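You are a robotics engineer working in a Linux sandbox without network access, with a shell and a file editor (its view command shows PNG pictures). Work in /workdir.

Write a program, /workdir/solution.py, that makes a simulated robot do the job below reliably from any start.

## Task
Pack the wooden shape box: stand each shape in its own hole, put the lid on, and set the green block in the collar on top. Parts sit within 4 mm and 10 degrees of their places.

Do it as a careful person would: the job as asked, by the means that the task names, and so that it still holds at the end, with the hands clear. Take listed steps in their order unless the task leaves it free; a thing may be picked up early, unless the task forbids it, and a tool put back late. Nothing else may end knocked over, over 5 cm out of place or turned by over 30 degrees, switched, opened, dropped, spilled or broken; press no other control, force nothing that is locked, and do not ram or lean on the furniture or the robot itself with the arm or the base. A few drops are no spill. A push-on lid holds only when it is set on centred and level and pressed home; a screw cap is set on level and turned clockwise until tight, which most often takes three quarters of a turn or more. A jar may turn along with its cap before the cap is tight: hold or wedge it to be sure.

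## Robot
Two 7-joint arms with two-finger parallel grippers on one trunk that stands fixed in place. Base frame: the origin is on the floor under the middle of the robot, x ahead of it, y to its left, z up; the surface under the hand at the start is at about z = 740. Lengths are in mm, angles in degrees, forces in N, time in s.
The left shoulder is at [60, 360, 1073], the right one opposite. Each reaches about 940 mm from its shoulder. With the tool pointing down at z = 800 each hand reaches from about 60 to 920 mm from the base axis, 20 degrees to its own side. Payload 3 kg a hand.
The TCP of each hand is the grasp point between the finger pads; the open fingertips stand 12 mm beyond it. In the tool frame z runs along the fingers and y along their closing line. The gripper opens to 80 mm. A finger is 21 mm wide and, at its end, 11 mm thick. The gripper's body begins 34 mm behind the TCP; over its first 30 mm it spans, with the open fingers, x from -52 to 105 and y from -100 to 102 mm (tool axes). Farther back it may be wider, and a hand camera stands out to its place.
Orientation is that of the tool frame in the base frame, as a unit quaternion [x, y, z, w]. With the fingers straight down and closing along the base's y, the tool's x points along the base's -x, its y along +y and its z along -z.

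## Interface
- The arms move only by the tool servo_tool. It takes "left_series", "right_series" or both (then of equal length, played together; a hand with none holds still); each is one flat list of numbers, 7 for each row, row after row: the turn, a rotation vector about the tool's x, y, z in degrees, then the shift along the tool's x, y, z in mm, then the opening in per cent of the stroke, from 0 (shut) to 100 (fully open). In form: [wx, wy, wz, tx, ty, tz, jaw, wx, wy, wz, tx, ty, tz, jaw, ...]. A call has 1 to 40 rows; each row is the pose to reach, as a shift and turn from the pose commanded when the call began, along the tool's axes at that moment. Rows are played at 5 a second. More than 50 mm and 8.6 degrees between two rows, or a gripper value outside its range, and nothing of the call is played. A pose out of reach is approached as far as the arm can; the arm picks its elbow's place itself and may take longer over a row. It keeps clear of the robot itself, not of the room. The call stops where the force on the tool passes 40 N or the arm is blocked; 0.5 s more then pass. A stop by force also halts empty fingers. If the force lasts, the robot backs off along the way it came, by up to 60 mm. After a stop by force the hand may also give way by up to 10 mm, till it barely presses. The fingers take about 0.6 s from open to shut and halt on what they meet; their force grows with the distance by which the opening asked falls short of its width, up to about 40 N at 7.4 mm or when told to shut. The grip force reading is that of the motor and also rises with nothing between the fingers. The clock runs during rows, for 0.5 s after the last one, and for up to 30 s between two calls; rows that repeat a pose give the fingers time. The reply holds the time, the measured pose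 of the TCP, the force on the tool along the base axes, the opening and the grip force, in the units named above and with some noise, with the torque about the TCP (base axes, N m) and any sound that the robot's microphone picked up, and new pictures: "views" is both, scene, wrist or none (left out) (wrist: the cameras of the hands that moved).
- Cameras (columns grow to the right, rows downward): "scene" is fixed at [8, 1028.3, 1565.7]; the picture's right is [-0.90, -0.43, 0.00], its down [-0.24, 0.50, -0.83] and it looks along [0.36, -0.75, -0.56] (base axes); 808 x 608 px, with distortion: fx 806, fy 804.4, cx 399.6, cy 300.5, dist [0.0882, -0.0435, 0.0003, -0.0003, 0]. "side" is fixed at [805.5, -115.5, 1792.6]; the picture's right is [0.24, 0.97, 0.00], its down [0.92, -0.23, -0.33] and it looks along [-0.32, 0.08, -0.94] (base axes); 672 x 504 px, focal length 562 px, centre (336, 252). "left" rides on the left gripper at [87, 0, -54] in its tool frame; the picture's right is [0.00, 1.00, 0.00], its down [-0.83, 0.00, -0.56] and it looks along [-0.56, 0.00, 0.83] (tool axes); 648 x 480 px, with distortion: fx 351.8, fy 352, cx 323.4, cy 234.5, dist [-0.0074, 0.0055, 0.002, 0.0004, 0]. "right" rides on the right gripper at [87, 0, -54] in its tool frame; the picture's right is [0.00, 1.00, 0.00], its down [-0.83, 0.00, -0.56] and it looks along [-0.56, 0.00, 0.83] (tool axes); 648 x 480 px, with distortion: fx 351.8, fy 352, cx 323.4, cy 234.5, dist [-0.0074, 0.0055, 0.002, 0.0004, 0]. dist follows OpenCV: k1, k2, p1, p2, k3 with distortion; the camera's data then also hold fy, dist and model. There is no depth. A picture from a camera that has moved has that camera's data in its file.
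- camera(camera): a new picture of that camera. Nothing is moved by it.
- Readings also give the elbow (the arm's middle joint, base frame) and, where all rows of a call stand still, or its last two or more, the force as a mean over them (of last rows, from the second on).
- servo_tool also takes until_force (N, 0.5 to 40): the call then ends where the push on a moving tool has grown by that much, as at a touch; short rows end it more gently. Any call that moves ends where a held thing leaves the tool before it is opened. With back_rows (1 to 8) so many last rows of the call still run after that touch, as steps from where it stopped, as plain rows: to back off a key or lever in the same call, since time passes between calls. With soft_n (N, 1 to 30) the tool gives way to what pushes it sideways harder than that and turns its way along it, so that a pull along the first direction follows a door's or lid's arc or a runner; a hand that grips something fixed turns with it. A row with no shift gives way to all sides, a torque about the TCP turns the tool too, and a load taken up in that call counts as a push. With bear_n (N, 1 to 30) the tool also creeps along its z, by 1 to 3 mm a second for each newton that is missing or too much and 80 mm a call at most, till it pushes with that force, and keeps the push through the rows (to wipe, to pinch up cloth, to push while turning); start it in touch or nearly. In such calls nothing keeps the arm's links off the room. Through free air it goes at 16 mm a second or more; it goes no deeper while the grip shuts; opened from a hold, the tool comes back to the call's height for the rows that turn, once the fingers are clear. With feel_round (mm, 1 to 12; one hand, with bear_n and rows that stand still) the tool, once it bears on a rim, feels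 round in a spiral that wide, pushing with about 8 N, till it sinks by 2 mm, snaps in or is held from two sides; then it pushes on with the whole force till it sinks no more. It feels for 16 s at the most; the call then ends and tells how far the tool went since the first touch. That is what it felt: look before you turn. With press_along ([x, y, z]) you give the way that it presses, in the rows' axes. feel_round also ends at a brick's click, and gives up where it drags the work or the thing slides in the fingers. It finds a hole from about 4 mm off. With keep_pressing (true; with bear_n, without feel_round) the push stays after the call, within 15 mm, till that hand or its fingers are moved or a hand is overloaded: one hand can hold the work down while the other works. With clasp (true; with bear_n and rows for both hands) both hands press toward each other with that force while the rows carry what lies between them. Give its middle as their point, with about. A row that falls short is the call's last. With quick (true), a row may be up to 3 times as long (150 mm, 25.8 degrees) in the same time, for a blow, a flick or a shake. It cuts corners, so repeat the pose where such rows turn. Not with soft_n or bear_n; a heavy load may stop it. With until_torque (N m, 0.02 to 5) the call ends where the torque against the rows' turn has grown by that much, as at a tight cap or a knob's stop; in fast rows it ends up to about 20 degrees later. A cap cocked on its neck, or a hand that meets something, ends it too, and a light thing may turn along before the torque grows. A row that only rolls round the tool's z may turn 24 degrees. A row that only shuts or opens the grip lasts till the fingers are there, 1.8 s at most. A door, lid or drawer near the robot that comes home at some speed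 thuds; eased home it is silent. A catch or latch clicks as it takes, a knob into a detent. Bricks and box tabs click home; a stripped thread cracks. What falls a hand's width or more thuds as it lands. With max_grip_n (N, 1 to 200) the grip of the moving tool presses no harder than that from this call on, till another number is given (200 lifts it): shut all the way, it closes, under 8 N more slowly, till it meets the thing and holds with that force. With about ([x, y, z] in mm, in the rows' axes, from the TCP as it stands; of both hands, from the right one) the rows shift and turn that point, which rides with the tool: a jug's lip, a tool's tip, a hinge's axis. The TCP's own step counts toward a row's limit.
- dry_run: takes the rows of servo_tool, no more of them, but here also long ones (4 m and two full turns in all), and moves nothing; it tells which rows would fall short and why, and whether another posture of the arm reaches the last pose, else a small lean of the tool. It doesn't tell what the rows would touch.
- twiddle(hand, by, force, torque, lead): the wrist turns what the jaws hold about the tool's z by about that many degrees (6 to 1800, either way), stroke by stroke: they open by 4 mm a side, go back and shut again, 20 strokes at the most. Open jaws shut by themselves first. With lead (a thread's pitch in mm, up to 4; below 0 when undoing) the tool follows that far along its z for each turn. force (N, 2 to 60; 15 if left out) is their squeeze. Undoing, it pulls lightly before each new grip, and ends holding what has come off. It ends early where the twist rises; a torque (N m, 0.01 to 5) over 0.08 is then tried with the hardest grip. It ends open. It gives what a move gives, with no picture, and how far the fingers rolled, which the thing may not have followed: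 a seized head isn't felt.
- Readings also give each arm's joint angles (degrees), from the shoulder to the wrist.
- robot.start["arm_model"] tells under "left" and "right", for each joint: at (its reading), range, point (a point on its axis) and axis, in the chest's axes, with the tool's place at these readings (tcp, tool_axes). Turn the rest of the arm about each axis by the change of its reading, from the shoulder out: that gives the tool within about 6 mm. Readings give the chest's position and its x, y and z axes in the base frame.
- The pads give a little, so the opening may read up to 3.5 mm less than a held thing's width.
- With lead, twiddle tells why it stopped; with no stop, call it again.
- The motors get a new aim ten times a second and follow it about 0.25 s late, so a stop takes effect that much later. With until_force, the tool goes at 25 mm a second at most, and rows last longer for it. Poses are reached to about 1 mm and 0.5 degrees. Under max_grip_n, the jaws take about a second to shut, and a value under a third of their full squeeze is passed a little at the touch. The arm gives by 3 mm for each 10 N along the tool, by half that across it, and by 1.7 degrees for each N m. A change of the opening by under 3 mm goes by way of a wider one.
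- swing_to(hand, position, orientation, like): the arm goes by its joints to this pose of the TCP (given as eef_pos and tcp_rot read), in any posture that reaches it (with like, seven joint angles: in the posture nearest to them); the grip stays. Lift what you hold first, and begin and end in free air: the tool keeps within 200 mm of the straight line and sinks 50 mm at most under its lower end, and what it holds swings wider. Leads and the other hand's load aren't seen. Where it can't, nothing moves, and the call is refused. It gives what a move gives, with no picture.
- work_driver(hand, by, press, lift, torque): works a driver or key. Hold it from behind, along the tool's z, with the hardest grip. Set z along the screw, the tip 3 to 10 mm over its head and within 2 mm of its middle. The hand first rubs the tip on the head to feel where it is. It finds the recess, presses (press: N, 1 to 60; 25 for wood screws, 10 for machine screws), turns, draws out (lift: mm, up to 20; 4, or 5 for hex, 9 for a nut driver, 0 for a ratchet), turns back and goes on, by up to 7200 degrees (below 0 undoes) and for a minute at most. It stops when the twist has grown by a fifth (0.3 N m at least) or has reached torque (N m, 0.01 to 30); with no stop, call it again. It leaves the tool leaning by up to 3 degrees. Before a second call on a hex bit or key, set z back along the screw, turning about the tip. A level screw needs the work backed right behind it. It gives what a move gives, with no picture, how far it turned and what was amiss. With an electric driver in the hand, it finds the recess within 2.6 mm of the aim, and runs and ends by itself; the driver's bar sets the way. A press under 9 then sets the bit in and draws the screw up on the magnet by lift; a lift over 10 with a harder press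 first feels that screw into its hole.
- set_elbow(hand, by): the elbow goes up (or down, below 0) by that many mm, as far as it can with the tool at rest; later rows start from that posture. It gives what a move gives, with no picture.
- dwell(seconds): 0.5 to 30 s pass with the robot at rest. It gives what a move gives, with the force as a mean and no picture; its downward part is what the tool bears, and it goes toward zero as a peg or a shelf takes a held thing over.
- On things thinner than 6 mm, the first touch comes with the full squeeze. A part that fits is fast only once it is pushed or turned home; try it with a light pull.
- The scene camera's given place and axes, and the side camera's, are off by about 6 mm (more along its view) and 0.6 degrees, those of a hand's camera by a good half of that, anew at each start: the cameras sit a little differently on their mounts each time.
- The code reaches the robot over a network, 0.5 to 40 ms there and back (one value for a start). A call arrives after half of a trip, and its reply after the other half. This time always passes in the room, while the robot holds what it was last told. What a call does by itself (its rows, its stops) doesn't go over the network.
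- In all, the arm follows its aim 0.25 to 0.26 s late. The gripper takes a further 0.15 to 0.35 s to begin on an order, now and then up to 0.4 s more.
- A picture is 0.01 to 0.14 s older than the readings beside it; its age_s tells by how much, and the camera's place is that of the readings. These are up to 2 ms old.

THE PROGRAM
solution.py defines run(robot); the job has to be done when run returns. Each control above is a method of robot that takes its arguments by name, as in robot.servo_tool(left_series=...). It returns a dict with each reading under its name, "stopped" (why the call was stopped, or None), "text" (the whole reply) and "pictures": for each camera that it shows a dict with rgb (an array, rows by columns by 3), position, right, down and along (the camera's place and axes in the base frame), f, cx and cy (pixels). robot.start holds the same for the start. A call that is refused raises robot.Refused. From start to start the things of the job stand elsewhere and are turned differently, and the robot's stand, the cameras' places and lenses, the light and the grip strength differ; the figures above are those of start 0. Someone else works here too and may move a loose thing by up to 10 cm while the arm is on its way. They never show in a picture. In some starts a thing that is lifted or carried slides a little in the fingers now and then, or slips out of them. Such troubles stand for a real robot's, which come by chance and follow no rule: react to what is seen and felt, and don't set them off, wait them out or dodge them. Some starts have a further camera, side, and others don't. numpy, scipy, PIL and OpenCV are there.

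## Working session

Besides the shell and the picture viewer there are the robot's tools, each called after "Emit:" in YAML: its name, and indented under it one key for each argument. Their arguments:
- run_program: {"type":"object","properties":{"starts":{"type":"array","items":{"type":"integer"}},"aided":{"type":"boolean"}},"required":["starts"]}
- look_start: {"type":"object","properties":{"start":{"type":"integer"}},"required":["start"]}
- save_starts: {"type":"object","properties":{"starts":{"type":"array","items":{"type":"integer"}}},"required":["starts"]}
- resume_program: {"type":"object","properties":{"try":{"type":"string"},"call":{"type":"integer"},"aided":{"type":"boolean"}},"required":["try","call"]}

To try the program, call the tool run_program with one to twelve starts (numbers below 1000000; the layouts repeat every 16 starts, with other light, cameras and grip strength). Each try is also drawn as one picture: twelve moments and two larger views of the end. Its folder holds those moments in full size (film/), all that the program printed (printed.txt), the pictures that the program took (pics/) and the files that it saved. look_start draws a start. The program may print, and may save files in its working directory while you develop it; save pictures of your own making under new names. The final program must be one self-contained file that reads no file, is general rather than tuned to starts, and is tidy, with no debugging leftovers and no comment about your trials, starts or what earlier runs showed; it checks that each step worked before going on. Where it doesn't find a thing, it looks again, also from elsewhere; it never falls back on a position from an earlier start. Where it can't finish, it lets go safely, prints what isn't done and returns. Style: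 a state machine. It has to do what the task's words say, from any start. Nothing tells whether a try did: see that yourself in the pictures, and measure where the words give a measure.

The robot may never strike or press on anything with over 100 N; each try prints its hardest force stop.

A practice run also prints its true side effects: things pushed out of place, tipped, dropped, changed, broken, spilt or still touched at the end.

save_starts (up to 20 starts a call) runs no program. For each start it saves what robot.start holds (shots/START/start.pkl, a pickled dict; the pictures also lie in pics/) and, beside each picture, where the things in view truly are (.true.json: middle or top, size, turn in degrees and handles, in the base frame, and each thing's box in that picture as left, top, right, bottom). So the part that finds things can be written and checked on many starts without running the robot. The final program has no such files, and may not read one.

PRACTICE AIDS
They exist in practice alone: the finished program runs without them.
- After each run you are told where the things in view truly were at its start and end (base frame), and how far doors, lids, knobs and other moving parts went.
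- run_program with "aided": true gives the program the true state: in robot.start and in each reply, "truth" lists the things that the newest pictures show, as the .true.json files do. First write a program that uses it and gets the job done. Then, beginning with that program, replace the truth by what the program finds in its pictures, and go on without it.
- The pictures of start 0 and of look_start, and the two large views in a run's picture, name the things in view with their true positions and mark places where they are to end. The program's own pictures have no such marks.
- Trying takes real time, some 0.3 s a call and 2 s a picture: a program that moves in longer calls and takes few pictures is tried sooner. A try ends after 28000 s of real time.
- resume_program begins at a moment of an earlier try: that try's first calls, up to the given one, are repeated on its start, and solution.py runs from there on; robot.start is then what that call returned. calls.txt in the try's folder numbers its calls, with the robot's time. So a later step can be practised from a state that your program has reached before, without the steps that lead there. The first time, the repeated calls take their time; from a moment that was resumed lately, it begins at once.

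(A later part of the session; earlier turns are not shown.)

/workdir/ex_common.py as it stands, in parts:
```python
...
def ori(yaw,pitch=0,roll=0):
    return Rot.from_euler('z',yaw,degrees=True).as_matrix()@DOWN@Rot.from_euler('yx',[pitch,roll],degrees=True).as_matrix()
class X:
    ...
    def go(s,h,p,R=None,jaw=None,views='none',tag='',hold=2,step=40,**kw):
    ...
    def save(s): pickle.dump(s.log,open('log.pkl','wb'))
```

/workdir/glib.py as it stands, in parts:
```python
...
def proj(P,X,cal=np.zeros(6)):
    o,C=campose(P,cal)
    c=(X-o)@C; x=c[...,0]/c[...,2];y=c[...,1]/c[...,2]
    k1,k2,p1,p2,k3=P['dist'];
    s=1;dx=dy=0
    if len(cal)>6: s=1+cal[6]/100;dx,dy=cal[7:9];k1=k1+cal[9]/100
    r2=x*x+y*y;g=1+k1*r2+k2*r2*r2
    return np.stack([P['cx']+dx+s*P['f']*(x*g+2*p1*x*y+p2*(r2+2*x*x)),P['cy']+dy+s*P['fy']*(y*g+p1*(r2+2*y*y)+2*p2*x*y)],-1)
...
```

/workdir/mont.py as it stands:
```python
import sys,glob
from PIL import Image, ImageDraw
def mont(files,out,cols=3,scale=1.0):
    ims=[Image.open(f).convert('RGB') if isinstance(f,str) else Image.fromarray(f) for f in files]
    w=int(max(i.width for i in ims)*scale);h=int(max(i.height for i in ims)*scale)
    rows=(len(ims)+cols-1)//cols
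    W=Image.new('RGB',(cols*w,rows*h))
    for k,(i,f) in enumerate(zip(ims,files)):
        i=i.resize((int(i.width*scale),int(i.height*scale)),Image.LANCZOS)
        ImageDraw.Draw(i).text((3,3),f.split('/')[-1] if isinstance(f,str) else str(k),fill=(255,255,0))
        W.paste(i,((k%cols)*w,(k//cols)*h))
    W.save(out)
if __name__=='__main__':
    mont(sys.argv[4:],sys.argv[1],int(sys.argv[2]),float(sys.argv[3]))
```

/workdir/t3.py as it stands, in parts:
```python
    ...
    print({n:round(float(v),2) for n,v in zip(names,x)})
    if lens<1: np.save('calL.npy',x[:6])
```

```bash
cd /workdir; grep -v '^left_\|^right_\|^chest\|^clock' runs/003_start0/printed.txt | cut -c1-200 | head -90 | grep -v "above\| pre "
```

```text
0  left [400.4 452.4 999. ] err [ 0.4  2.4 -1. ] [0. 0. 0.] None F [-0.2, 0.0, 0.4] [-0.5, 0.35, -0.16] w 80.2 0.0 2.8
1 calR right [556.   25.6 917.7] err [-2.14  0.6   1.98] [0. 0. 0.] None F [-0.1, -0.1, 0.7] [0.4, 0.72, 0.04] w 80.0 0.0 5.7
2 calR right [593.   10.7 920.9] err [ 0.45 -0.39  0.72] [0.   0.19 0.05] None F [0.6, 0.3, 0.5] [0.02, 0.1, -0.04] w 80.0 0.0 8.9
3 calR right [587.1  36.4 919.8] err [-0.84 -0.83 -0.38] [0.19 0.22 0.13] None F [-0.2, 0.6, -0.4] [-0.07, 0.01, -0.19] w 80.0 0.1 13.4
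4 calR right [627.6  24.9 917. ] err [ 0.66 -0.1  -0.04] [-0.03  0.02 -0.11] None F [0.3, 0.0, 0.9] [-0.27, -0.43, 0.37] w 80.0 0.0 15.9
7 oval low right [ 557.4 -177.1  778.4] err [ 0.4 -0.1  1.4] [ 0.09  0.07 -0.21] None F [-0.1, 0.3, -0.2] [0.15, 0.22, -0.03] w 46.9 0.1 22.5
8 oval shut right [ 557.4 -177.2  778.4] err [ 0.4 -0.2  1.4] [0.02 0.16 0.3 ] None F [-0.1, 0.3, 0.7] [-0.07, 0.08, 0.04] w 29.8 19.1 24.6
9 oval up right [ 556.7 -173.8  860.3] err [-0.3  3.2  0.3] [0.02 0.16 0.3 ] None F [0.2, -0.2, -0.1] [-0.12, -0.05, 0.18] w 29.8 18.6 26.1
10 oval over right [529.5  23.2 856.6] err [-1.5 -1.8 -0.4] [ 0.24 -0.08 -0.16] None F [0.8, 0.5, -0.1] [0.08, 0.56, -0.15] w 29.8 19.2 28.3
11 oval hover right [528.2  22.8 830.8] err [-2.8 -2.2 -1.2] [ 0.24 -0.08 -0.16] None F [-0.9, 0.0, -0.4] [0.33, 0.26, -1.05] w 29.8 19.1 29.4
12 corr right [531.4  25.3 832.1] err [-2.4 -1.9 -1.1] [ 0.24 -0.08 -0.16] None F [-0.1, -0.4, -0.5] [-0.12, -0.12, -0.21] w 29.8 18.6 30.5
13 corr right [532.3  24.5 832.6] err [-1.1 -2.4 -0.5] [ 0.24 -0.08 -0.16] None F [-0.1, 0.1, -0.9] [-0.14, 0.03, -0.1] w 29.8 19.2 31.7
14 oval in right [532.7  25.5 825.9] err [-0.7 -1.4 27.8] [ 0.24 -0.08 -0.16] stopped in row 4 (right hand): the force on the tool changed by as much as was asked; the commanded pose now lies on the r
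right joints allow a turn about the tool's z of: [200.0, -190.0]
stopped in row 4 (right hand): the force on the tool changed by as much as was asked; the commanded pose now lies on the row's line, as far along as the tool got
15 still right [532.9  25.6 826. ] err [0.2 0.1 0.1] [ 0.08  0.08 -0.16] None F [-2.6, -1.5, 1.8] [-2.15, -0.72, 0.96] w 29.8 19.4 34.2
16 feel right [532.   24.3 808.4] err [ -0.7  -1.2 -17.5] [ 0.41 -0.24 -0.32] stopped in row 3 (right hand): it sank and bears again, or is held from two sides; the commanded pose is now the measured 
right joints allow a turn about the tool's z of: [200.0, -190.0]
the right tool went since the first touch: [-0.8, -1.4, -17.6]
stopped in row 3 (right hand): it sank and bears again, or is held from two sides; the commanded pose is now the measured one
right joints allow a turn about the tool's z of: [200.0, -190.0]
the right tool went since the first touch: [-0.8, -1.4, -17.6]
stopped in row 3 (right hand): it sank and bears again, or is held from two sides; the commanded pose is now the measured one
17 oval open right [532.   24.3 808.4] err [0. 0. 0.] [0. 0. 0.] None F [-0.2, -0.5, -0.2] [-0.15, -0.01, 0.07] w 38.8 0.0 39.0
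18 oval done right [533.7  25.  888.6] err [1.7 0.7 0.2] [0. 0. 0.] None F [-1.3, 0.2, 0.4] [-0.15, -0.12, 0.46] w 38.8 0.1 40.4
{'name': 'oval shape', 'centre': [532.0, 25.0, 790.0], 'size': [31.0, 45.0, 40.0], 'yaw': 179.0, 'tilt': 0, 'foot_top_z': [770.0, 810.0]}
21 rect low right [ 618.5 -369.4  776.3] err [-0.5 -0.4 -0.7] [0.08 0.14 0.24] None F [0.9, 0.1, 0.3] [0.12, -0.02, -0.24] w 39.7 0.1 47.1
22 rect shut right [ 618.5 -369.4  776.3] err [-0.5 -0.4 -0.7] [0.08 0.14 0.24] None F [-0.1, 0.4, -0.1] [0.08, 0.05, 0.09] w 23.2 19.9 49.2
23 rect up right [ 620.9 -369.5  860. ] err [ 1.9 -0.5  0. ] [-0.08 -0.14  0.13] None F [0.3, 0.5, -0.4] [-0.06, -0.06, 0.03] w 23.2 19.4 50.8
24 rect over right [595.6  89.2 857.6] err [0.6 0.2 0.6] [ 0.23 -0.23 -0.11] None F [0.6, -0.8, -1.0] [-0.15, 0.32, -0.06] w 23.2 19.8 54.2
25 rect hover right [594.7  88.3 832. ] err [-0.3 -0.7  0. ] [ 0.11 -0.23  0.  ] None F [-0.4, 0.4, -0.3] [0.25, -0.12, -0.9] w 23.2 19.1 55.3
26 corr right [595.6  88.6 831.9] err [ 0.3 -1.1 -0.1] [ 0.11 -0.23  0.  ] None F [0.3, 0.0, 0.5] [-0.19, 0.04, -0.25] w 23.2 19.3 56.4
27 corr right [594.1  89.2 832.1] err [-0.6 -0.9  0. ] [ 0.11 -0.23  0.  ] None F [-0.7, 1.1, -1.0] [-0.23, -0.09, -0.16] w 23.2 19.3 57.6
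28 rect in right [595.8  89.5 806.4] err [ 1.1 -0.6  9.3] [ 0.11 -0.23  0.  ] stopped in row 11 (right hand): the force on the tool changed by as much as was asked; the commanded pose now lies on the 
right joints allow a turn about the tool's z of: [100.0, -280.0]
stopped in row 11 (right hand): the force on the tool changed by as much as was asked; the commanded pose now lies on the row's line, as far along as the tool got
29 still right [595.8  89.6 806.4] err [0.  0.1 0. ] [ 0.11 -0.23  0.  ] None F [0.1, 1.1, 0.7] [-0.13, -0.05, 0.62] w 23.2 19.4 61.4
30 rect open right [595.8  89.6 806.4] err [0.  0.1 0. ] [ 0.11 -0.23  0.  ] None F [0.1, 0.2, -0.2] [-0.05, 0.14, 0.03] w 32.5 0.1 63.0
31 rect done right [594.   90.  886.9] err [-1.8  0.5  0.5] [0.11 0.   0.  ] None F [0.7, 0.4, -0.2] [-0.05, -0.01, 0.61] w 32.5 0.1 64.3
{'name': 'rectangle shape', 'centre': [596.0, 90.0, 790.0], 'size': [24.0, 38.0, 40.0], 'yaw': 90.0, 'tilt': 0, 'foot_top_z': [770.0, 810.0]}
34 star low right [ 717.9 -333.9  777.2] err [-2.1  1.1  0.2] [ 0.11 -0.01  0.2 ] None F [0.7, 1.3, 0.1] [0.08, -0.04, -0.17] w 55.1 0.0 71.2
35 star shut right [ 718.4 -333.6  777.1] err [-1.6  1.4  0.1] [ 0.11 -0.01  0.2 ] None F [-0.3, 0.3, 1.1] [0.09, 0.11, -0.09] w 36.9 20.2 73.3
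36 star up right [ 718.3 -334.1  863. ] err [-1.7  0.9  3. ] [ 0.11 -0.01  0.2 ] None F [0.2, 0.2, -0.2] [0.26, 0.28, 0.0] w 36.9 20.2 74.9
37 star over right [657.9  86.8 858. ] err [-1.1 -2.2  1. ] [-0.11 -0.02 -0.05] None F [-0.2, -0.4, -0.2] [-0.16, 0.57, 0.03] w 36.9 20.4 78.0
38 star hover right [658.6  86.9 834.7] err [-0.4 -2.1  2.7] [-0.11 -0.02 -0.05] None F [-0.9, 0.5, 0.6] [0.0, 0.21, -0.2] w 36.9 19.4 79.1
39 corr right [657.7  89.8 830.9] err [-1.7 -1.3  1.6] [-0.11 -0.02 -0.05] None F [0.6, -0.4, 0.2] [-0.09, 0.12, -0.16] w 36.9 19.9 80.3
40 corr right [658.9  89.1 831.5] err [-1.8 -1.2  1.1] [-0.11 -0.02 -0.05] None F [0.3, 0.0, -0.4] [-0.23, -0.04, -0.15] w 36.9 20.2 81.4
41 star in right [659.4  90.  824.8] err [-1.3 -0.3 29.4] [-0.11 -0.02 -0.05] stopped in row 5 (right hand): the force on the tool changed by as much as was asked; the commanded pose now lies on the r
right joints allow a turn about the tool's z of: [110.0, -250.0]
stopped in row 5 (right hand): the force on the tool changed by as much as was asked; the commanded pose now lies on the row's line, as far along as the tool got
42 still right [659.4  90.  824.8] err [0. 0. 0.] [ 0.    0.   -0.05] None F [0.0, 0.1, 0.4] [-0.04, 0.32, 0.09] w 36.9 20.2 84.0
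43 feel right [657.8  87.1 806.1] err [ -1.6  -2.9 -18.7] [-0.42 -0.3  -0.62] stopped in row 3 (right hand): it sank and bears again, or is held from two sides; the commanded pose is now the measured 
right joints allow a turn about the tool's z of: [110.0, -250.0]
the right tool went since the first touch: [-1.9, -3.2, -18.4]
stopped in row 3 (right hand): it sank and bears again, or is held from two sides; the commanded pose is now the measured one
right joints allow a turn about the tool's z of: [110.0, -250.0]
the right tool went since the first touch: [-1.9, -3.2, -18.4]
stopped in row 3 (right hand): it sank and bears again, or is held from two sides; the commanded pose is now the measured one
44 star open right [657.7  87.1 806.1] err [-0.1  0.   0. ] [0. 0. 0.] None F [-0.4, 0.1, 0.3] [0.11, -0.13, 0.33] w 47.1 0.0 94.5
45 star done right [656.3  86.1 886.4] err [-1.5 -1.   0.3] [0. 0. 0.] None F [0.5, -0.4, 0.7] [-0.03, -0.19, 0.59] w 47.1 0.1 95.8
{'name': 'star shape', 'centre': [659.0, 88.0, 790.0], 'size': [41.0, 39.0, 40.0], 'yaw': -160.0, 'tilt': 0, 'foot_top_z': [770.0, 810.0]}
48 clover low right [417.   20.6 777.2] err [ 3.  -0.4  0.2] [0.01 0.23 0.19] None F [0.1, -0.4, -0.3] [-0.09, 0.0, -0.28] w 52.2 0.1 101.8
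49 clover shut right [417.   20.6 777.2] err [ 3.  -0.4  0.2] [0.01 0.23 0.19] None F [-0.1, -0.4, -0.2] [0.09, 0.14, 0.04] w 34.7 19.4 103.7
50 clover up right [415.9  21.  859.2] err [ 1.9  0.  -0.8] [0.01 0.23 0.19] None F [0.1, -0.7, 0.2] [-0.07, -0.02, 0.01] w 34.7 18.7 105.2
51 clover over right [661.2 -36.8 854.8] err [ 2.2  2.2 -2.2] [ 0.04 -0.11  0.03] None F [0.3, -0.6, -1.0] [0.69, 0.18, -0.38] w 34.7 18.6 107.5
52 clover hover right [657.7 -37.1 831.1] err [-1.3  1.9 -0.9] [ 0.04 -0.11  0.03] None F [-0.1, -0.2, 0.2] [0.04, -0.06, -0.96] w 34.7 18.8 108.7
53 corr right [659.  -39.7 831.9] err [-1.3  1.2 -1. ] [ 0.04 -0.11  0.03] None F [-0.2, 0.3, -0.3] [0.28, -0.08, -0.36] w 34.7 19.5 109.8
54 corr right [659.8 -39.2 832.9] err [-0.5  1.  -0.1] [ 0.04 -0.11  0.03] None F [-0.1, -0.7, 0.1] [-0.1, -0.23, -0.1] w 34.7 19.4 110.9
55 clover in right [660.7 -40.1 824.8] err [ 0.4  0.1 26.8] [ 0.04 -0.11  0.03] stopped in row 6 (right hand): the force on the tool changed by as much as was asked; the commanded pose now lies on the
right joints allow a turn about the tool's z of: [160.0, -220.0]
stopped in row 6 (right hand): the force on the tool changed by as much as was asked; the commanded pose now lies on the row's line, as far along as the tool got
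56 still right [660.7 -40.1 824.8] err [0. 0. 0.] [ 0.04 -0.11  0.03] None F [0.4, 0.1, -0.1] [0.19, -0.08, 0.3] w 34.7 19.4 113.7
57 feel right [662.1 -35.9 806.8] err [  1.4   4.2 -18. ] [ 0.39 -0.34 -0.08] stopped in row 3 (right hand): it sank and bears again, or is held from two sides; the commanded pose is now the measured 
right joints allow a turn about the tool's z of: [160.0, -220.0]
the right tool went since the first touch: [1.2, 4.2, -17.9]
stopped in row 3 (right hand): it sank and bears again, or is held from two sides; the commanded pose is now the measured one
right joints allow a turn about the tool's z of: [160.0, -220.0]
the right tool went since the first touch: [1.2, 4.2, -17.9]
stopped in row 3 (right hand): it sank and bears again, or is held from two sides; the commanded pose is now the measured one
58 clover open right [662.  -35.9 806.7] err [-0.1  0.  -0.1] [0. 0. 0.] None F [-0.4, -0.4, 1.2] [0.22, 0.14, 0.39] w 43.7 0.0 121.6
59 clover done right [663.4 -35.2 886.3] err [ 1.3  0.7 -0.5] [0. 0. 0.] None F [0.3, -0.2, -0.3] [-0.27, -0.12, 0.43] w 43.7 0.2 122.9
{'name': 'clover shape', 'centre': [659.0, -39.0, 790.0], 'size': [36.0, 36.0, 40.0], 'yaw': 45.0, 'tilt': 0, 'foot_top_z': [770.0, 810.0]}
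```

```bash
cd /workdir; cat > showlog.py <<'EOF'
import sys,pickle,re,cv2
from mont import mont
log=pickle.load(open(sys.argv[1]+'/log.pkl','rb'))
ims=[]
for i,(h,r,tag) in enumerate(log):
    if re.search(sys.argv[2],tag) and h in r['pictures']:
        im=r['pictures'][h]['rgb'].copy();cv2.putText(im,f'{i} {tag}',(30,20),0,.7,(255,255,0),2);ims.append(im)
mont(ims,'v/a.png',int(sys.argv[3]),float(sys.argv[4]))
EOF
python3 showlog.py runs/003_start0 '(oval|star|clover|rect) (shut|hover|in)$' 3 0.8
```

```text
(no output)
```

View /workdir/v/a.png

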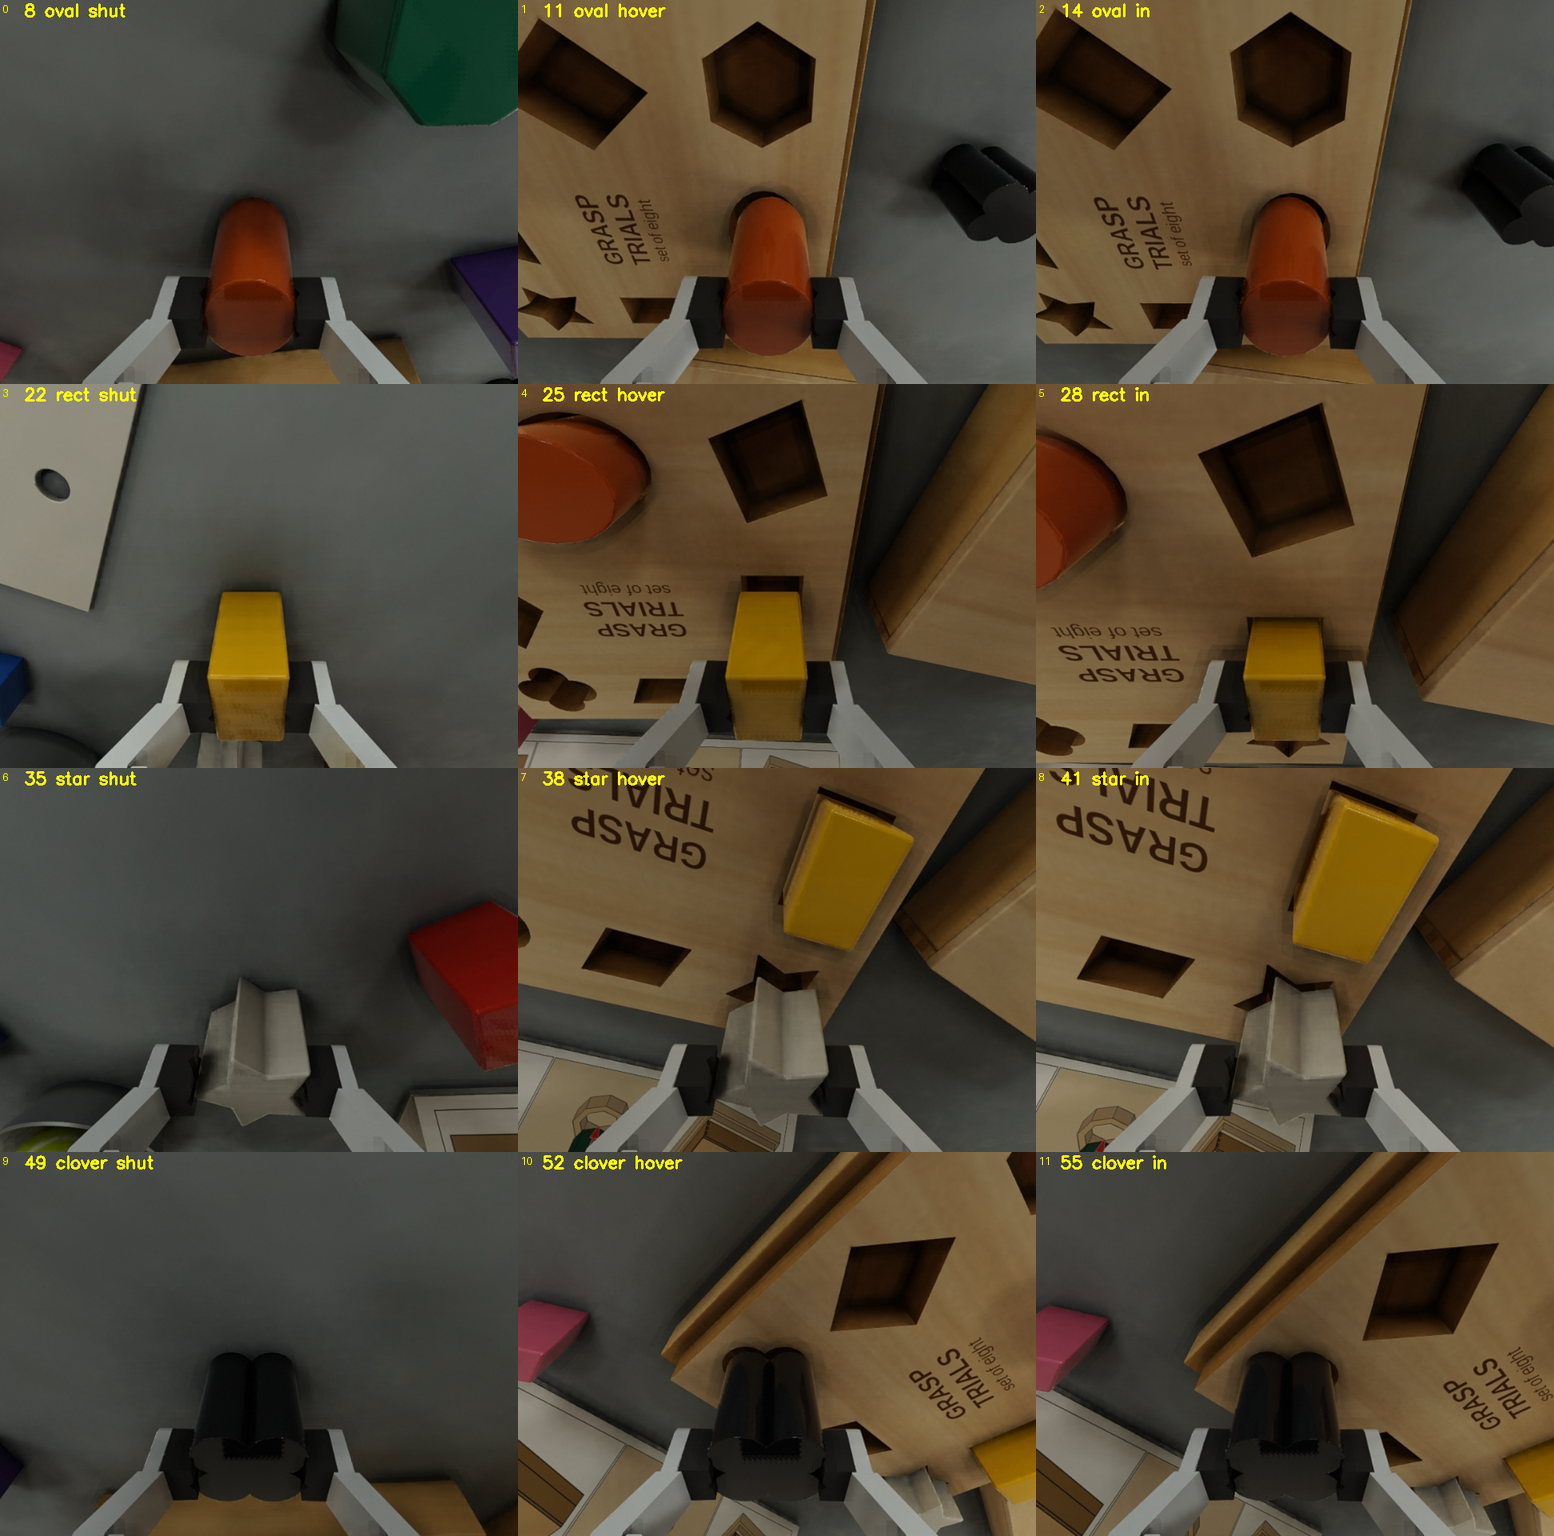

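```bash
cd /workdir; grep  'lid' runs/003_start0/printed.txt | cut -c1-190;  python3 showlog.py runs/003_start0 'grip|lid (shut|over|hover|in)' 4 0.75
```

```text
61 lid above left [553.5 277.6 899.1] err [ 1.5  2.6 -0.9] [0.13 0.1  0.02] None F [-0.1, 0.0, 0.5] [0.68, -0.68, -0.18] w 68.4 0.1 128.6
62 lid pre left [555.7 275.6 826.7] err [ 3.7  0.6 -3.3] [0.13 0.1  0.02] None F [-0.5, 1.1, -0.1] [0.78, -0.34, -0.53] w 68.4 0.0 129.9
63 lid low left [555.4 277.  801.8] err [ 3.4  2.  -1.2] [0.02 0.11 0.13] stopped in row 2 (left hand): the force on the tool changed by as much as was asked; the commanded pose now lies on 
64 lid shut left [555.3 276.7 801.8] err [-0.1 -0.3  0. ] [0.02 0.11 0.02] None F [-0.5, -0.6, 0.7] [-0.43, -0.05, 0.72] w 48.1 40.4 133.8
65 lid up left [553.5 277.6 889.3] err [ 1.5  2.6 -0.7] [0.13 0.1  0.02] None F [-1.1, -0.8, -3.4] [-0.28, -0.21, -2.7] w 48.1 40.2 135.4
66 lid over left [598.3  23.5 890.7] err [ 3.3 -1.5  0.7] [0.34 0.   0.23] None F [-0.6, 0.8, -2.1] [-0.05, -0.58, -2.66] w 48.2 39.7 137.7
67 lid hover left [597.6  22.4 859.7] err [ 2.6 -2.6 -0.3] [0.   0.11 0.23] None F [-0.3, -0.2, -3.1] [0.34, -0.15, -3.29] w 48.2 39.3 138.9
68 lid in left [596.3  24.3 837.3] err [ 1.3 -0.7 17.3] [0.   0.11 0.11] stopped in row 11 (left hand): the force on the tool changed by as much as was asked; the commanded pose now lies on 
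69 lid open left [595.9  24.8 837.1] err [-0.4  0.5 -0.2] [0.   0.11 0.11] None F [-0.6, -0.4, 0.2] [0.27, -0.04, -0.28] w 64.0 0.1 143.2
70 lid done left [593.7  26.9 922.3] err [-1.3  1.9  2.3] [0.   0.11 0.11] None F [1.5, -0.3, 0.6] [0.04, 0.43, 0.29] w 64.0 0.0 144.8
```

View /workdir/v/a.png

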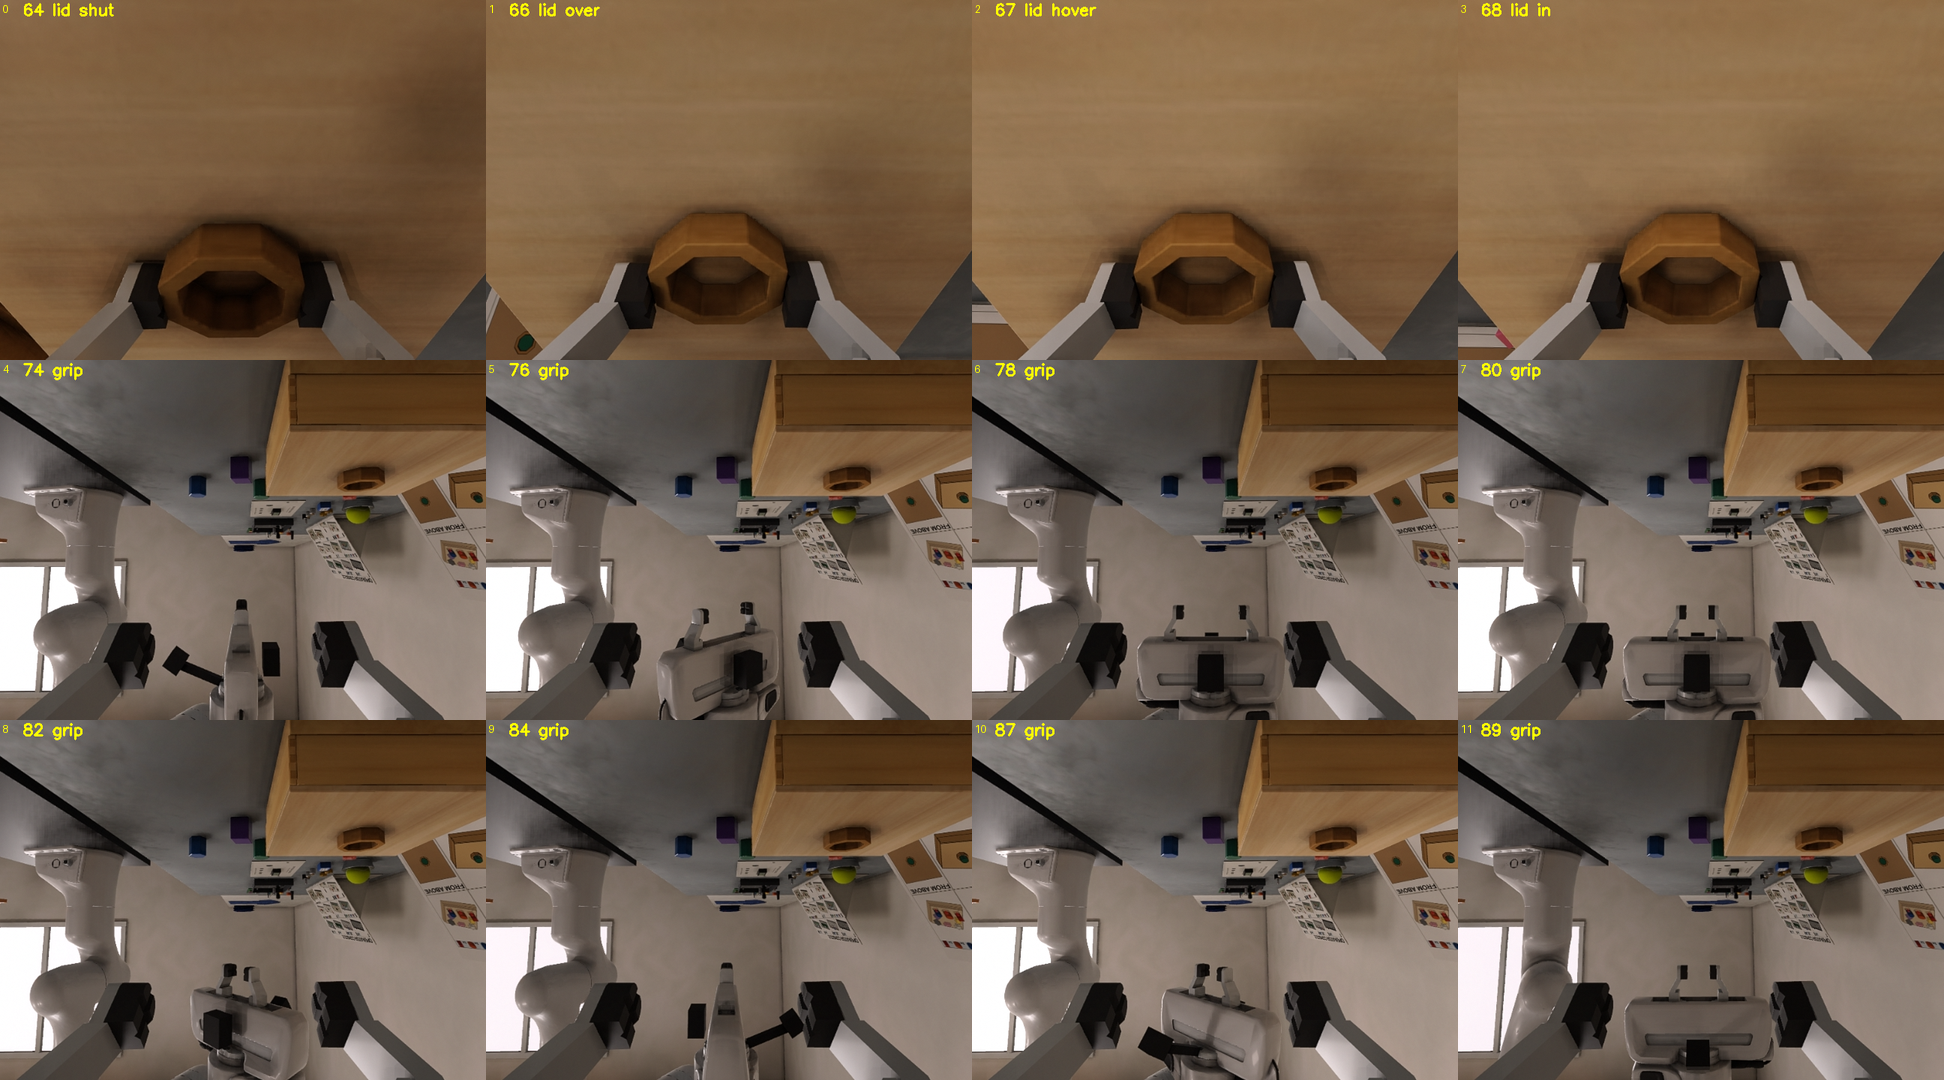

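```bash
cd /workdir; cat > t4.py <<'EOF'
from glib import *
log=pickle.load(open('runs/003_start0/log.pkl','rb'));cal=np.load('calL.npy')
out=[]
for i,ax in[(74,0),(78,1),(89,1)]:
    h,r,_=log[i];P=r['pictures']['left'];p=np.array(r['right_eef_pos']);R=Rot.from_quat(r['right_tcp_rot']).as_matrix()
    U,V=np.meshgrid(np.arange(-125,125,.4),np.arange(-150,30,.4))
    X=p+U[...,None]*R[:,ax]+V[...,None]*R[:,2]
    uv=proj(P,X,cal).astype(np.float32);im=cv2.remap(P['rgb'],uv[...,0],uv[...,1],cv2.INTER_CUBIC)
    im=(255*(im/255.)**.6).astype(np.uint8)
    for u in range(-120,125,20):
        k=int((u+125)/.4);cv2.line(im,(k,0),(k,999),(0,120,255),1);cv2.putText(im,str(u),(k,445),0,.4,(255,0,0))
    for v in range(-140,30,20):
        k=int((v+150)/.4);cv2.line(im,(0,k),(999,k),(0,120,255),1);cv2.putText(im,str(v),(0,k),0,.4,(255,0,0))
    out.append(im)
a=np.hstack(out)
z=[cv2.resize((255*(log[i][1]['pictures'][log[i][0]]['rgb'][y:y+150,x:x+208]/255.)**.5).astype(np.uint8),(625,450),interpolation=cv2.INTER_CUBIC) for i,x,y in[(1,60,320),(64,130,320),(66,130,320)]]
cv2.imwrite('v/a.png',np.vstack([a,np.hstack(z)])[...,::-1])
EOF
python3 t4.py
```

```text
(no output)
```

View /workdir/v/a.png

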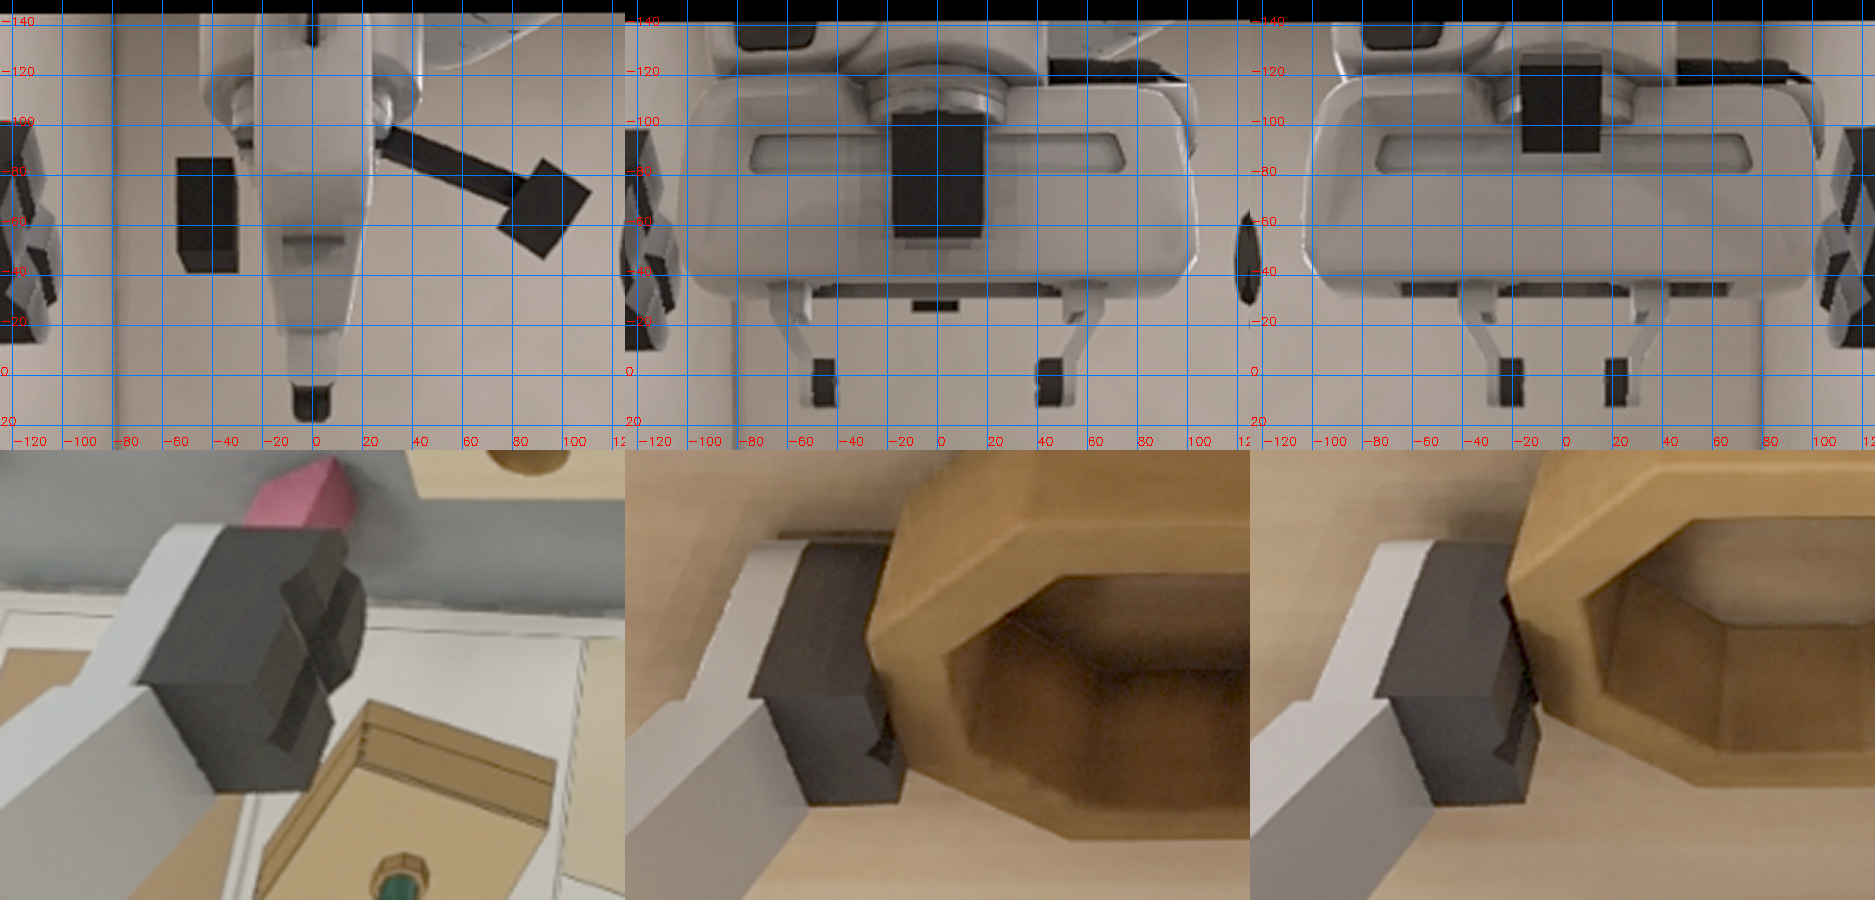

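```bash
cd /workdir; cat ex_common.py > solution.py; cat >> solution.py <<'EOF'
def run(robot):
    x=X(robot)
    try:
        x.go('left',[400,450,1000],ori(0))
        P=np.array([560,-150,860.])
        x.go('right',P,ori(10),tag='go')
        for k in range(3):
            x.go('right',P+[0,0,30],tag='up30');x.go('right',P,tag='back')
        for s in (0.1,0.3,1,3):
            for k in range(6): x.go('right',x.cmd['right'][0]+[s,0,0],tag=f'x{s}')
        for k in range(6): x.go('right',x.cmd['right'][0]+[0,0,-3],tag='z3')
        for k in range(6): x.go('right',x.cmd['right'][0]+[0,0,-3],tag='z3 until',until_force=6)
        for k in range(4): x.go('right',x.cmd['right'][0]+[0,0,10],tag='z10 step1',step=1)
        for k in range(4): x.go('right',x.cmd['right'][0]+[0,0,-10],tag='z10 soft',soft_n=2)
        for k in range(4): x.go('right',x.cmd['right'][0]+[0,0,10],tag='z10 nohold',hold=0)
        for k in range(5): x.go('right',None,ori(10+k*.5+.5),tag='yaw.5')
        for k in range(3): x.go('right',None,tag='still')
        x.go('right',[600,-150,900],ori(0))
        for hand,yaw in(('right',23),('right',203-360),('right',203)):
          for pitch in (0,10,20,30,40,50):
            best=None
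            for d in range(780,920,5):
                a=np.radians(23);p=np.array([60+d*np.cos(a),-360+d*np.sin(a),772])
                p0,R0=x.cmd[hand];o=[]
                for t in np.linspace(0,1,11)[1:]:
                    R=ori(yaw*t,(-pitch if yaw==23 else pitch)*t)
                    o+=list(np.degrees(Rot.from_matrix(R0.T@R).as_rotvec()))+list(R0.T@(p-p0)*t)+[50]
                r=robot.dry_run(right_series=[float(v) for v in o])
                if 'every' not in r['text']: break
            print(yaw,pitch,d,r['text'])
    finally: x.save()
EOF
```

```text
(no output)
```

Emit:
run_program:
  starts: [0]

```text
start 0: the program ran to its end; ended at 84 s after 211 calls; force stops 0; side effects: none; picture: runs/004_start0/film.png
truly, at the start (base frame, mm): square shape middle [697.0, -255.0, 760.0], turned -159.0 degrees; oval shape middle [557.0, -177.0, 760.0], turned 165.0 degrees; hexagon shape middle [357.0, -227.0, 760.0], turned -118.0 degrees; rectangle shape middle [619.0, -369.0, 760.0], turned 118.0 degrees; diamond shape middle [452.0, -127.0, 760.0], turned 143.0 degrees; star shape middle [720.0, -335.0, 760.0], turned 172.0 degrees; parallelogram shape middle [747.0, -131.0, 760.0], turned -62.0 degrees; clover shape middle [414.0, 21.0, 760.0], turned -5.0 degrees; shape box lid middle [552.0, 275.0, 772.0], turned -106.0 degrees; top block middle [497.0, -248.0, 760.0], turned -58.0 degrees; shape box middle [595.0, 25.0, 764.0], turned -90.0 degrees; face plate middle [565.0, -565.0, 748.0], turned -89.0 degrees; battery pack middle [710.0, -480.0, 749.0], turned -84.0 degrees; rumble motor middle [695.0, -555.0, 751.0], turned -90.0 degrees; tennis ball middle [798.0, -440.0, 777.0], turned 78.0 degrees; odds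 dish middle [798.0, -440.0, 753.0], turned 78.0 degrees
truly, at the end (base frame, mm): square shape middle [697.0, -255.0, 760.0], turned -159.0 degrees; oval shape middle [557.0, -177.0, 760.0], turned 165.0 degrees; hexagon shape middle [357.0, -227.0, 760.0], turned -118.0 degrees; rectangle shape middle [619.0, -369.0, 760.0], turned 118.0 degrees; diamond shape middle [452.0, -127.0, 760.0], turned 143.0 degrees; star shape middle [720.0, -335.0, 760.0], turned 172.0 degrees; parallelogram shape middle [747.0, -131.0, 760.0], turned -62.0 degrees; clover shape middle [414.0, 21.0, 760.0], turned -5.0 degrees; shape box lid middle [552.0, 275.0, 772.0], turned -106.0 degrees; top block middle [497.0, -248.0, 760.0], turned -58.0 degrees; shape box middle [595.0, 25.0, 764.0], turned -90.0 degrees; shape set leaflet middle [902.0, -51.0, 873.0], turned -94.0 degrees; tennis ball middle [798.0, -440.0, 777.0], turned 78.0 degrees; battery pack middle [710.0, -480.0, 749.0], turned -84.0 degrees; odds dish middle [798.0, -440.0, 753.0], turned 78.0 degrees; folded orange shorts middle [444.0, 761.0, 762.0], turned -89.0 degrees
 row 10 (row 10: the arm is stretched; short by 5.0 mm and 1.0 degrees; no clear posture reaches the last pose from here)
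23 50 900 right hand would fall short: row 10 (row 10: the arm is stretched; short by 6.0 mm and 1.0 degrees; no clear posture reaches the last pose from here)
-157 0 780 right hand would fall short: row 9, 10 (row 9: joint 7 at its end (1 is at the shoulder); short by 25.0 mm and 17.0 degrees; another posture of the arm reaches the last pose)
-157 10 780 right hand would fall short: row 9, 10 (row 9: joint 7 at its end (1 is at the shoulder); short by 18.0 mm and 12.0 degrees; another posture of the arm reaches the last pose)
-157 20 780 right hand would fall short: row 9, 10 (row 9: joint 7 at its end (1 is at the shoulder); short by 8.0 mm and 5.0 degrees; another posture of the arm reaches the last pose)
-157 30 780 right hand would fall short: row 10 (row 10: joint 7 at its end (1 is at the shoulder); short by 18.0 mm and 12.0 degrees; another posture of the arm reaches the last pose)
-157 40 810 right hand would fall short: row 10 (row 10: joint 7 at its end (1 is at the shoulder); short by 6.0 mm and 3.0 degrees; another posture of the arm reaches the last pose)
-157 50 860 right hand would fall short: row 10 (row 10: joint 7 at its end (1 is at the shoulder); short by 3.0 mm and 2.0 degrees; another posture of the arm reaches the last pose)
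203 0 780 right hand would fall short: row 9, 10 (row 9: joint 7 at its end (1 is at the shoulder); short by 4.0 mm and 56.0 degrees; another posture of the arm reaches the last pose)
203 10 780 right hand would fall short: row 9, 10 (row 9: joint 7 at its end (1 is at the shoulder); short by 4.0 mm and 50.0 degrees; another posture of the arm reaches the last pose)
203 20 780 right hand would fall short: row 9, 10 (row 9: joint 7 at its end (1 is at the shoulder); short by 4.0 mm and 44.0 degrees; another posture of the arm reaches the last pose)
203 30 780 right hand would fall short: row 9, 10 (row 9: joint 7 at its end (1 is at the shoulder); short by 4.0 mm and 36.0 degrees; another posture of the arm reaches the last pose)
203 40 780 right hand would fall short: row 9, 10 (row 9: joint 7 at its end (1 is at the shoulder); short by 2.0 mm and 25.0 degrees; another posture of the arm reaches the last pose)
203 50 805 right hand would fall short: row 9, 10 (row 9: joint 7 at its end (1 is at the shoulder); short by 2.0 mm and 13.0 degrees; another posture of the arm reaches the last pose)
```

```bash
cd /workdir; sed 's/None F.*w [0-9.]* [0-9.]*//' runs/004_start0/printed.txt | cut -c1-220 | head -24
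```

```text
0  left [400.4 452.6 999.4] err [ 0.4  2.6 -0.6] [0. 0. 0.]  2.8
1 go right [ 558.6 -150.2  859.1] err [-1.4 -0.2 -0.9] [-0.09 -0.24 -0.13]  4.9
2 up30 right [ 557.9 -149.7  891.3] err [-2.1  0.3  1.3] [-0.09 -0.24 -0.13]  6.0
3 back right [ 558.3 -149.3  861.5] err [-1.7  0.7  1.5] [ 0.02 -0.23 -0.13]  7.2
4 up30 right [ 559.2 -149.2  890.5] err [-0.8  0.8  0.5] [ 0.02 -0.23 -0.13]  8.3
5 back right [ 558.7 -150.8  860. ] err [-1.3 -0.8  0. ] [ 0.02 -0.23 -0.13]  9.4
6 up30 right [ 560.2 -150.2  890.3] err [ 0.2 -0.2  0.3] [ 0.02 -0.23 -0.13]  10.5
7 back right [ 560.  -150.6  860.6] err [ 0.  -0.6  0.6] [ 0.02 -0.23 -0.13]  11.6
8 x0.1 right [ 560.5 -150.5  860.8] err [ 0.4 -0.5  0.8] [ 0.02 -0.23 -0.13]  12.7
9 x0.1 right [ 560.  -149.5  861. ] err [-0.2  0.5  1. ] [-0.09 -0.24 -0.13]  13.9
10 x0.1 right [ 560.6 -150.5  860. ] err [ 0.3 -0.5  0. ] [ 0.02 -0.23 -0.13]  15.0
11 x0.1 right [ 560.6 -150.4  860. ] err [ 0.2 -0.4  0. ] [ 0.02 -0.23 -0.13]  16.1
12 x0.1 right [ 560.6 -150.5  860. ] err [ 0.1 -0.5  0. ] [ 0.02 -0.23 -0.13]  17.2
13 x0.1 right [ 560.6 -150.5  860. ] err [-0.  -0.5  0. ] [ 0.02 -0.23 -0.13]  18.3
14 x0.3 right [ 560.6 -150.5  860. ] err [-0.3 -0.5  0. ] [ 0.02 -0.23 -0.13]  19.4
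15 x0.3 right [ 560.6 -150.4  860. ] err [-0.6 -0.4  0. ] [ 0.02 -0.23 -0.13]  20.6
16 x0.3 right [ 560.6 -150.4  860. ] err [-0.9 -0.4  0. ] [ 0.02 -0.23 -0.13]  21.7
17 x0.3 right [ 561.4 -149.8  859.9] err [-0.4  0.2 -0.1] [ 0.02 -0.23 -0.13]  22.8
18 x0.3 right [ 561.5 -149.8  859.9] err [-0.6  0.2 -0.1] [ 0.02 -0.23 -0.13]  23.9
19 x0.3 right [ 561.5 -149.8  859.9] err [-0.9  0.2 -0.1] [ 0.02 -0.23 -0.13]  25.0
20 x1 right [ 563.  -150.4  860. ] err [-0.4 -0.4  0. ] [ 0.02 -0.23 -0.13]  26.1
21 x1 right [ 563.7 -150.1  861.1] err [-0.7 -0.1  1.1] [ 0.02 -0.23 -0.13]  27.3
22 x1 right [ 565.8 -150.6  861. ] err [ 0.4 -0.6  1. ] [ 0.02 -0.23 -0.13]  28.4
23 x1 right [ 567.1 -150.9  860. ] err [ 0.7 -0.9  0. ] [ 0.02 -0.23 -0.13]  29.5
```

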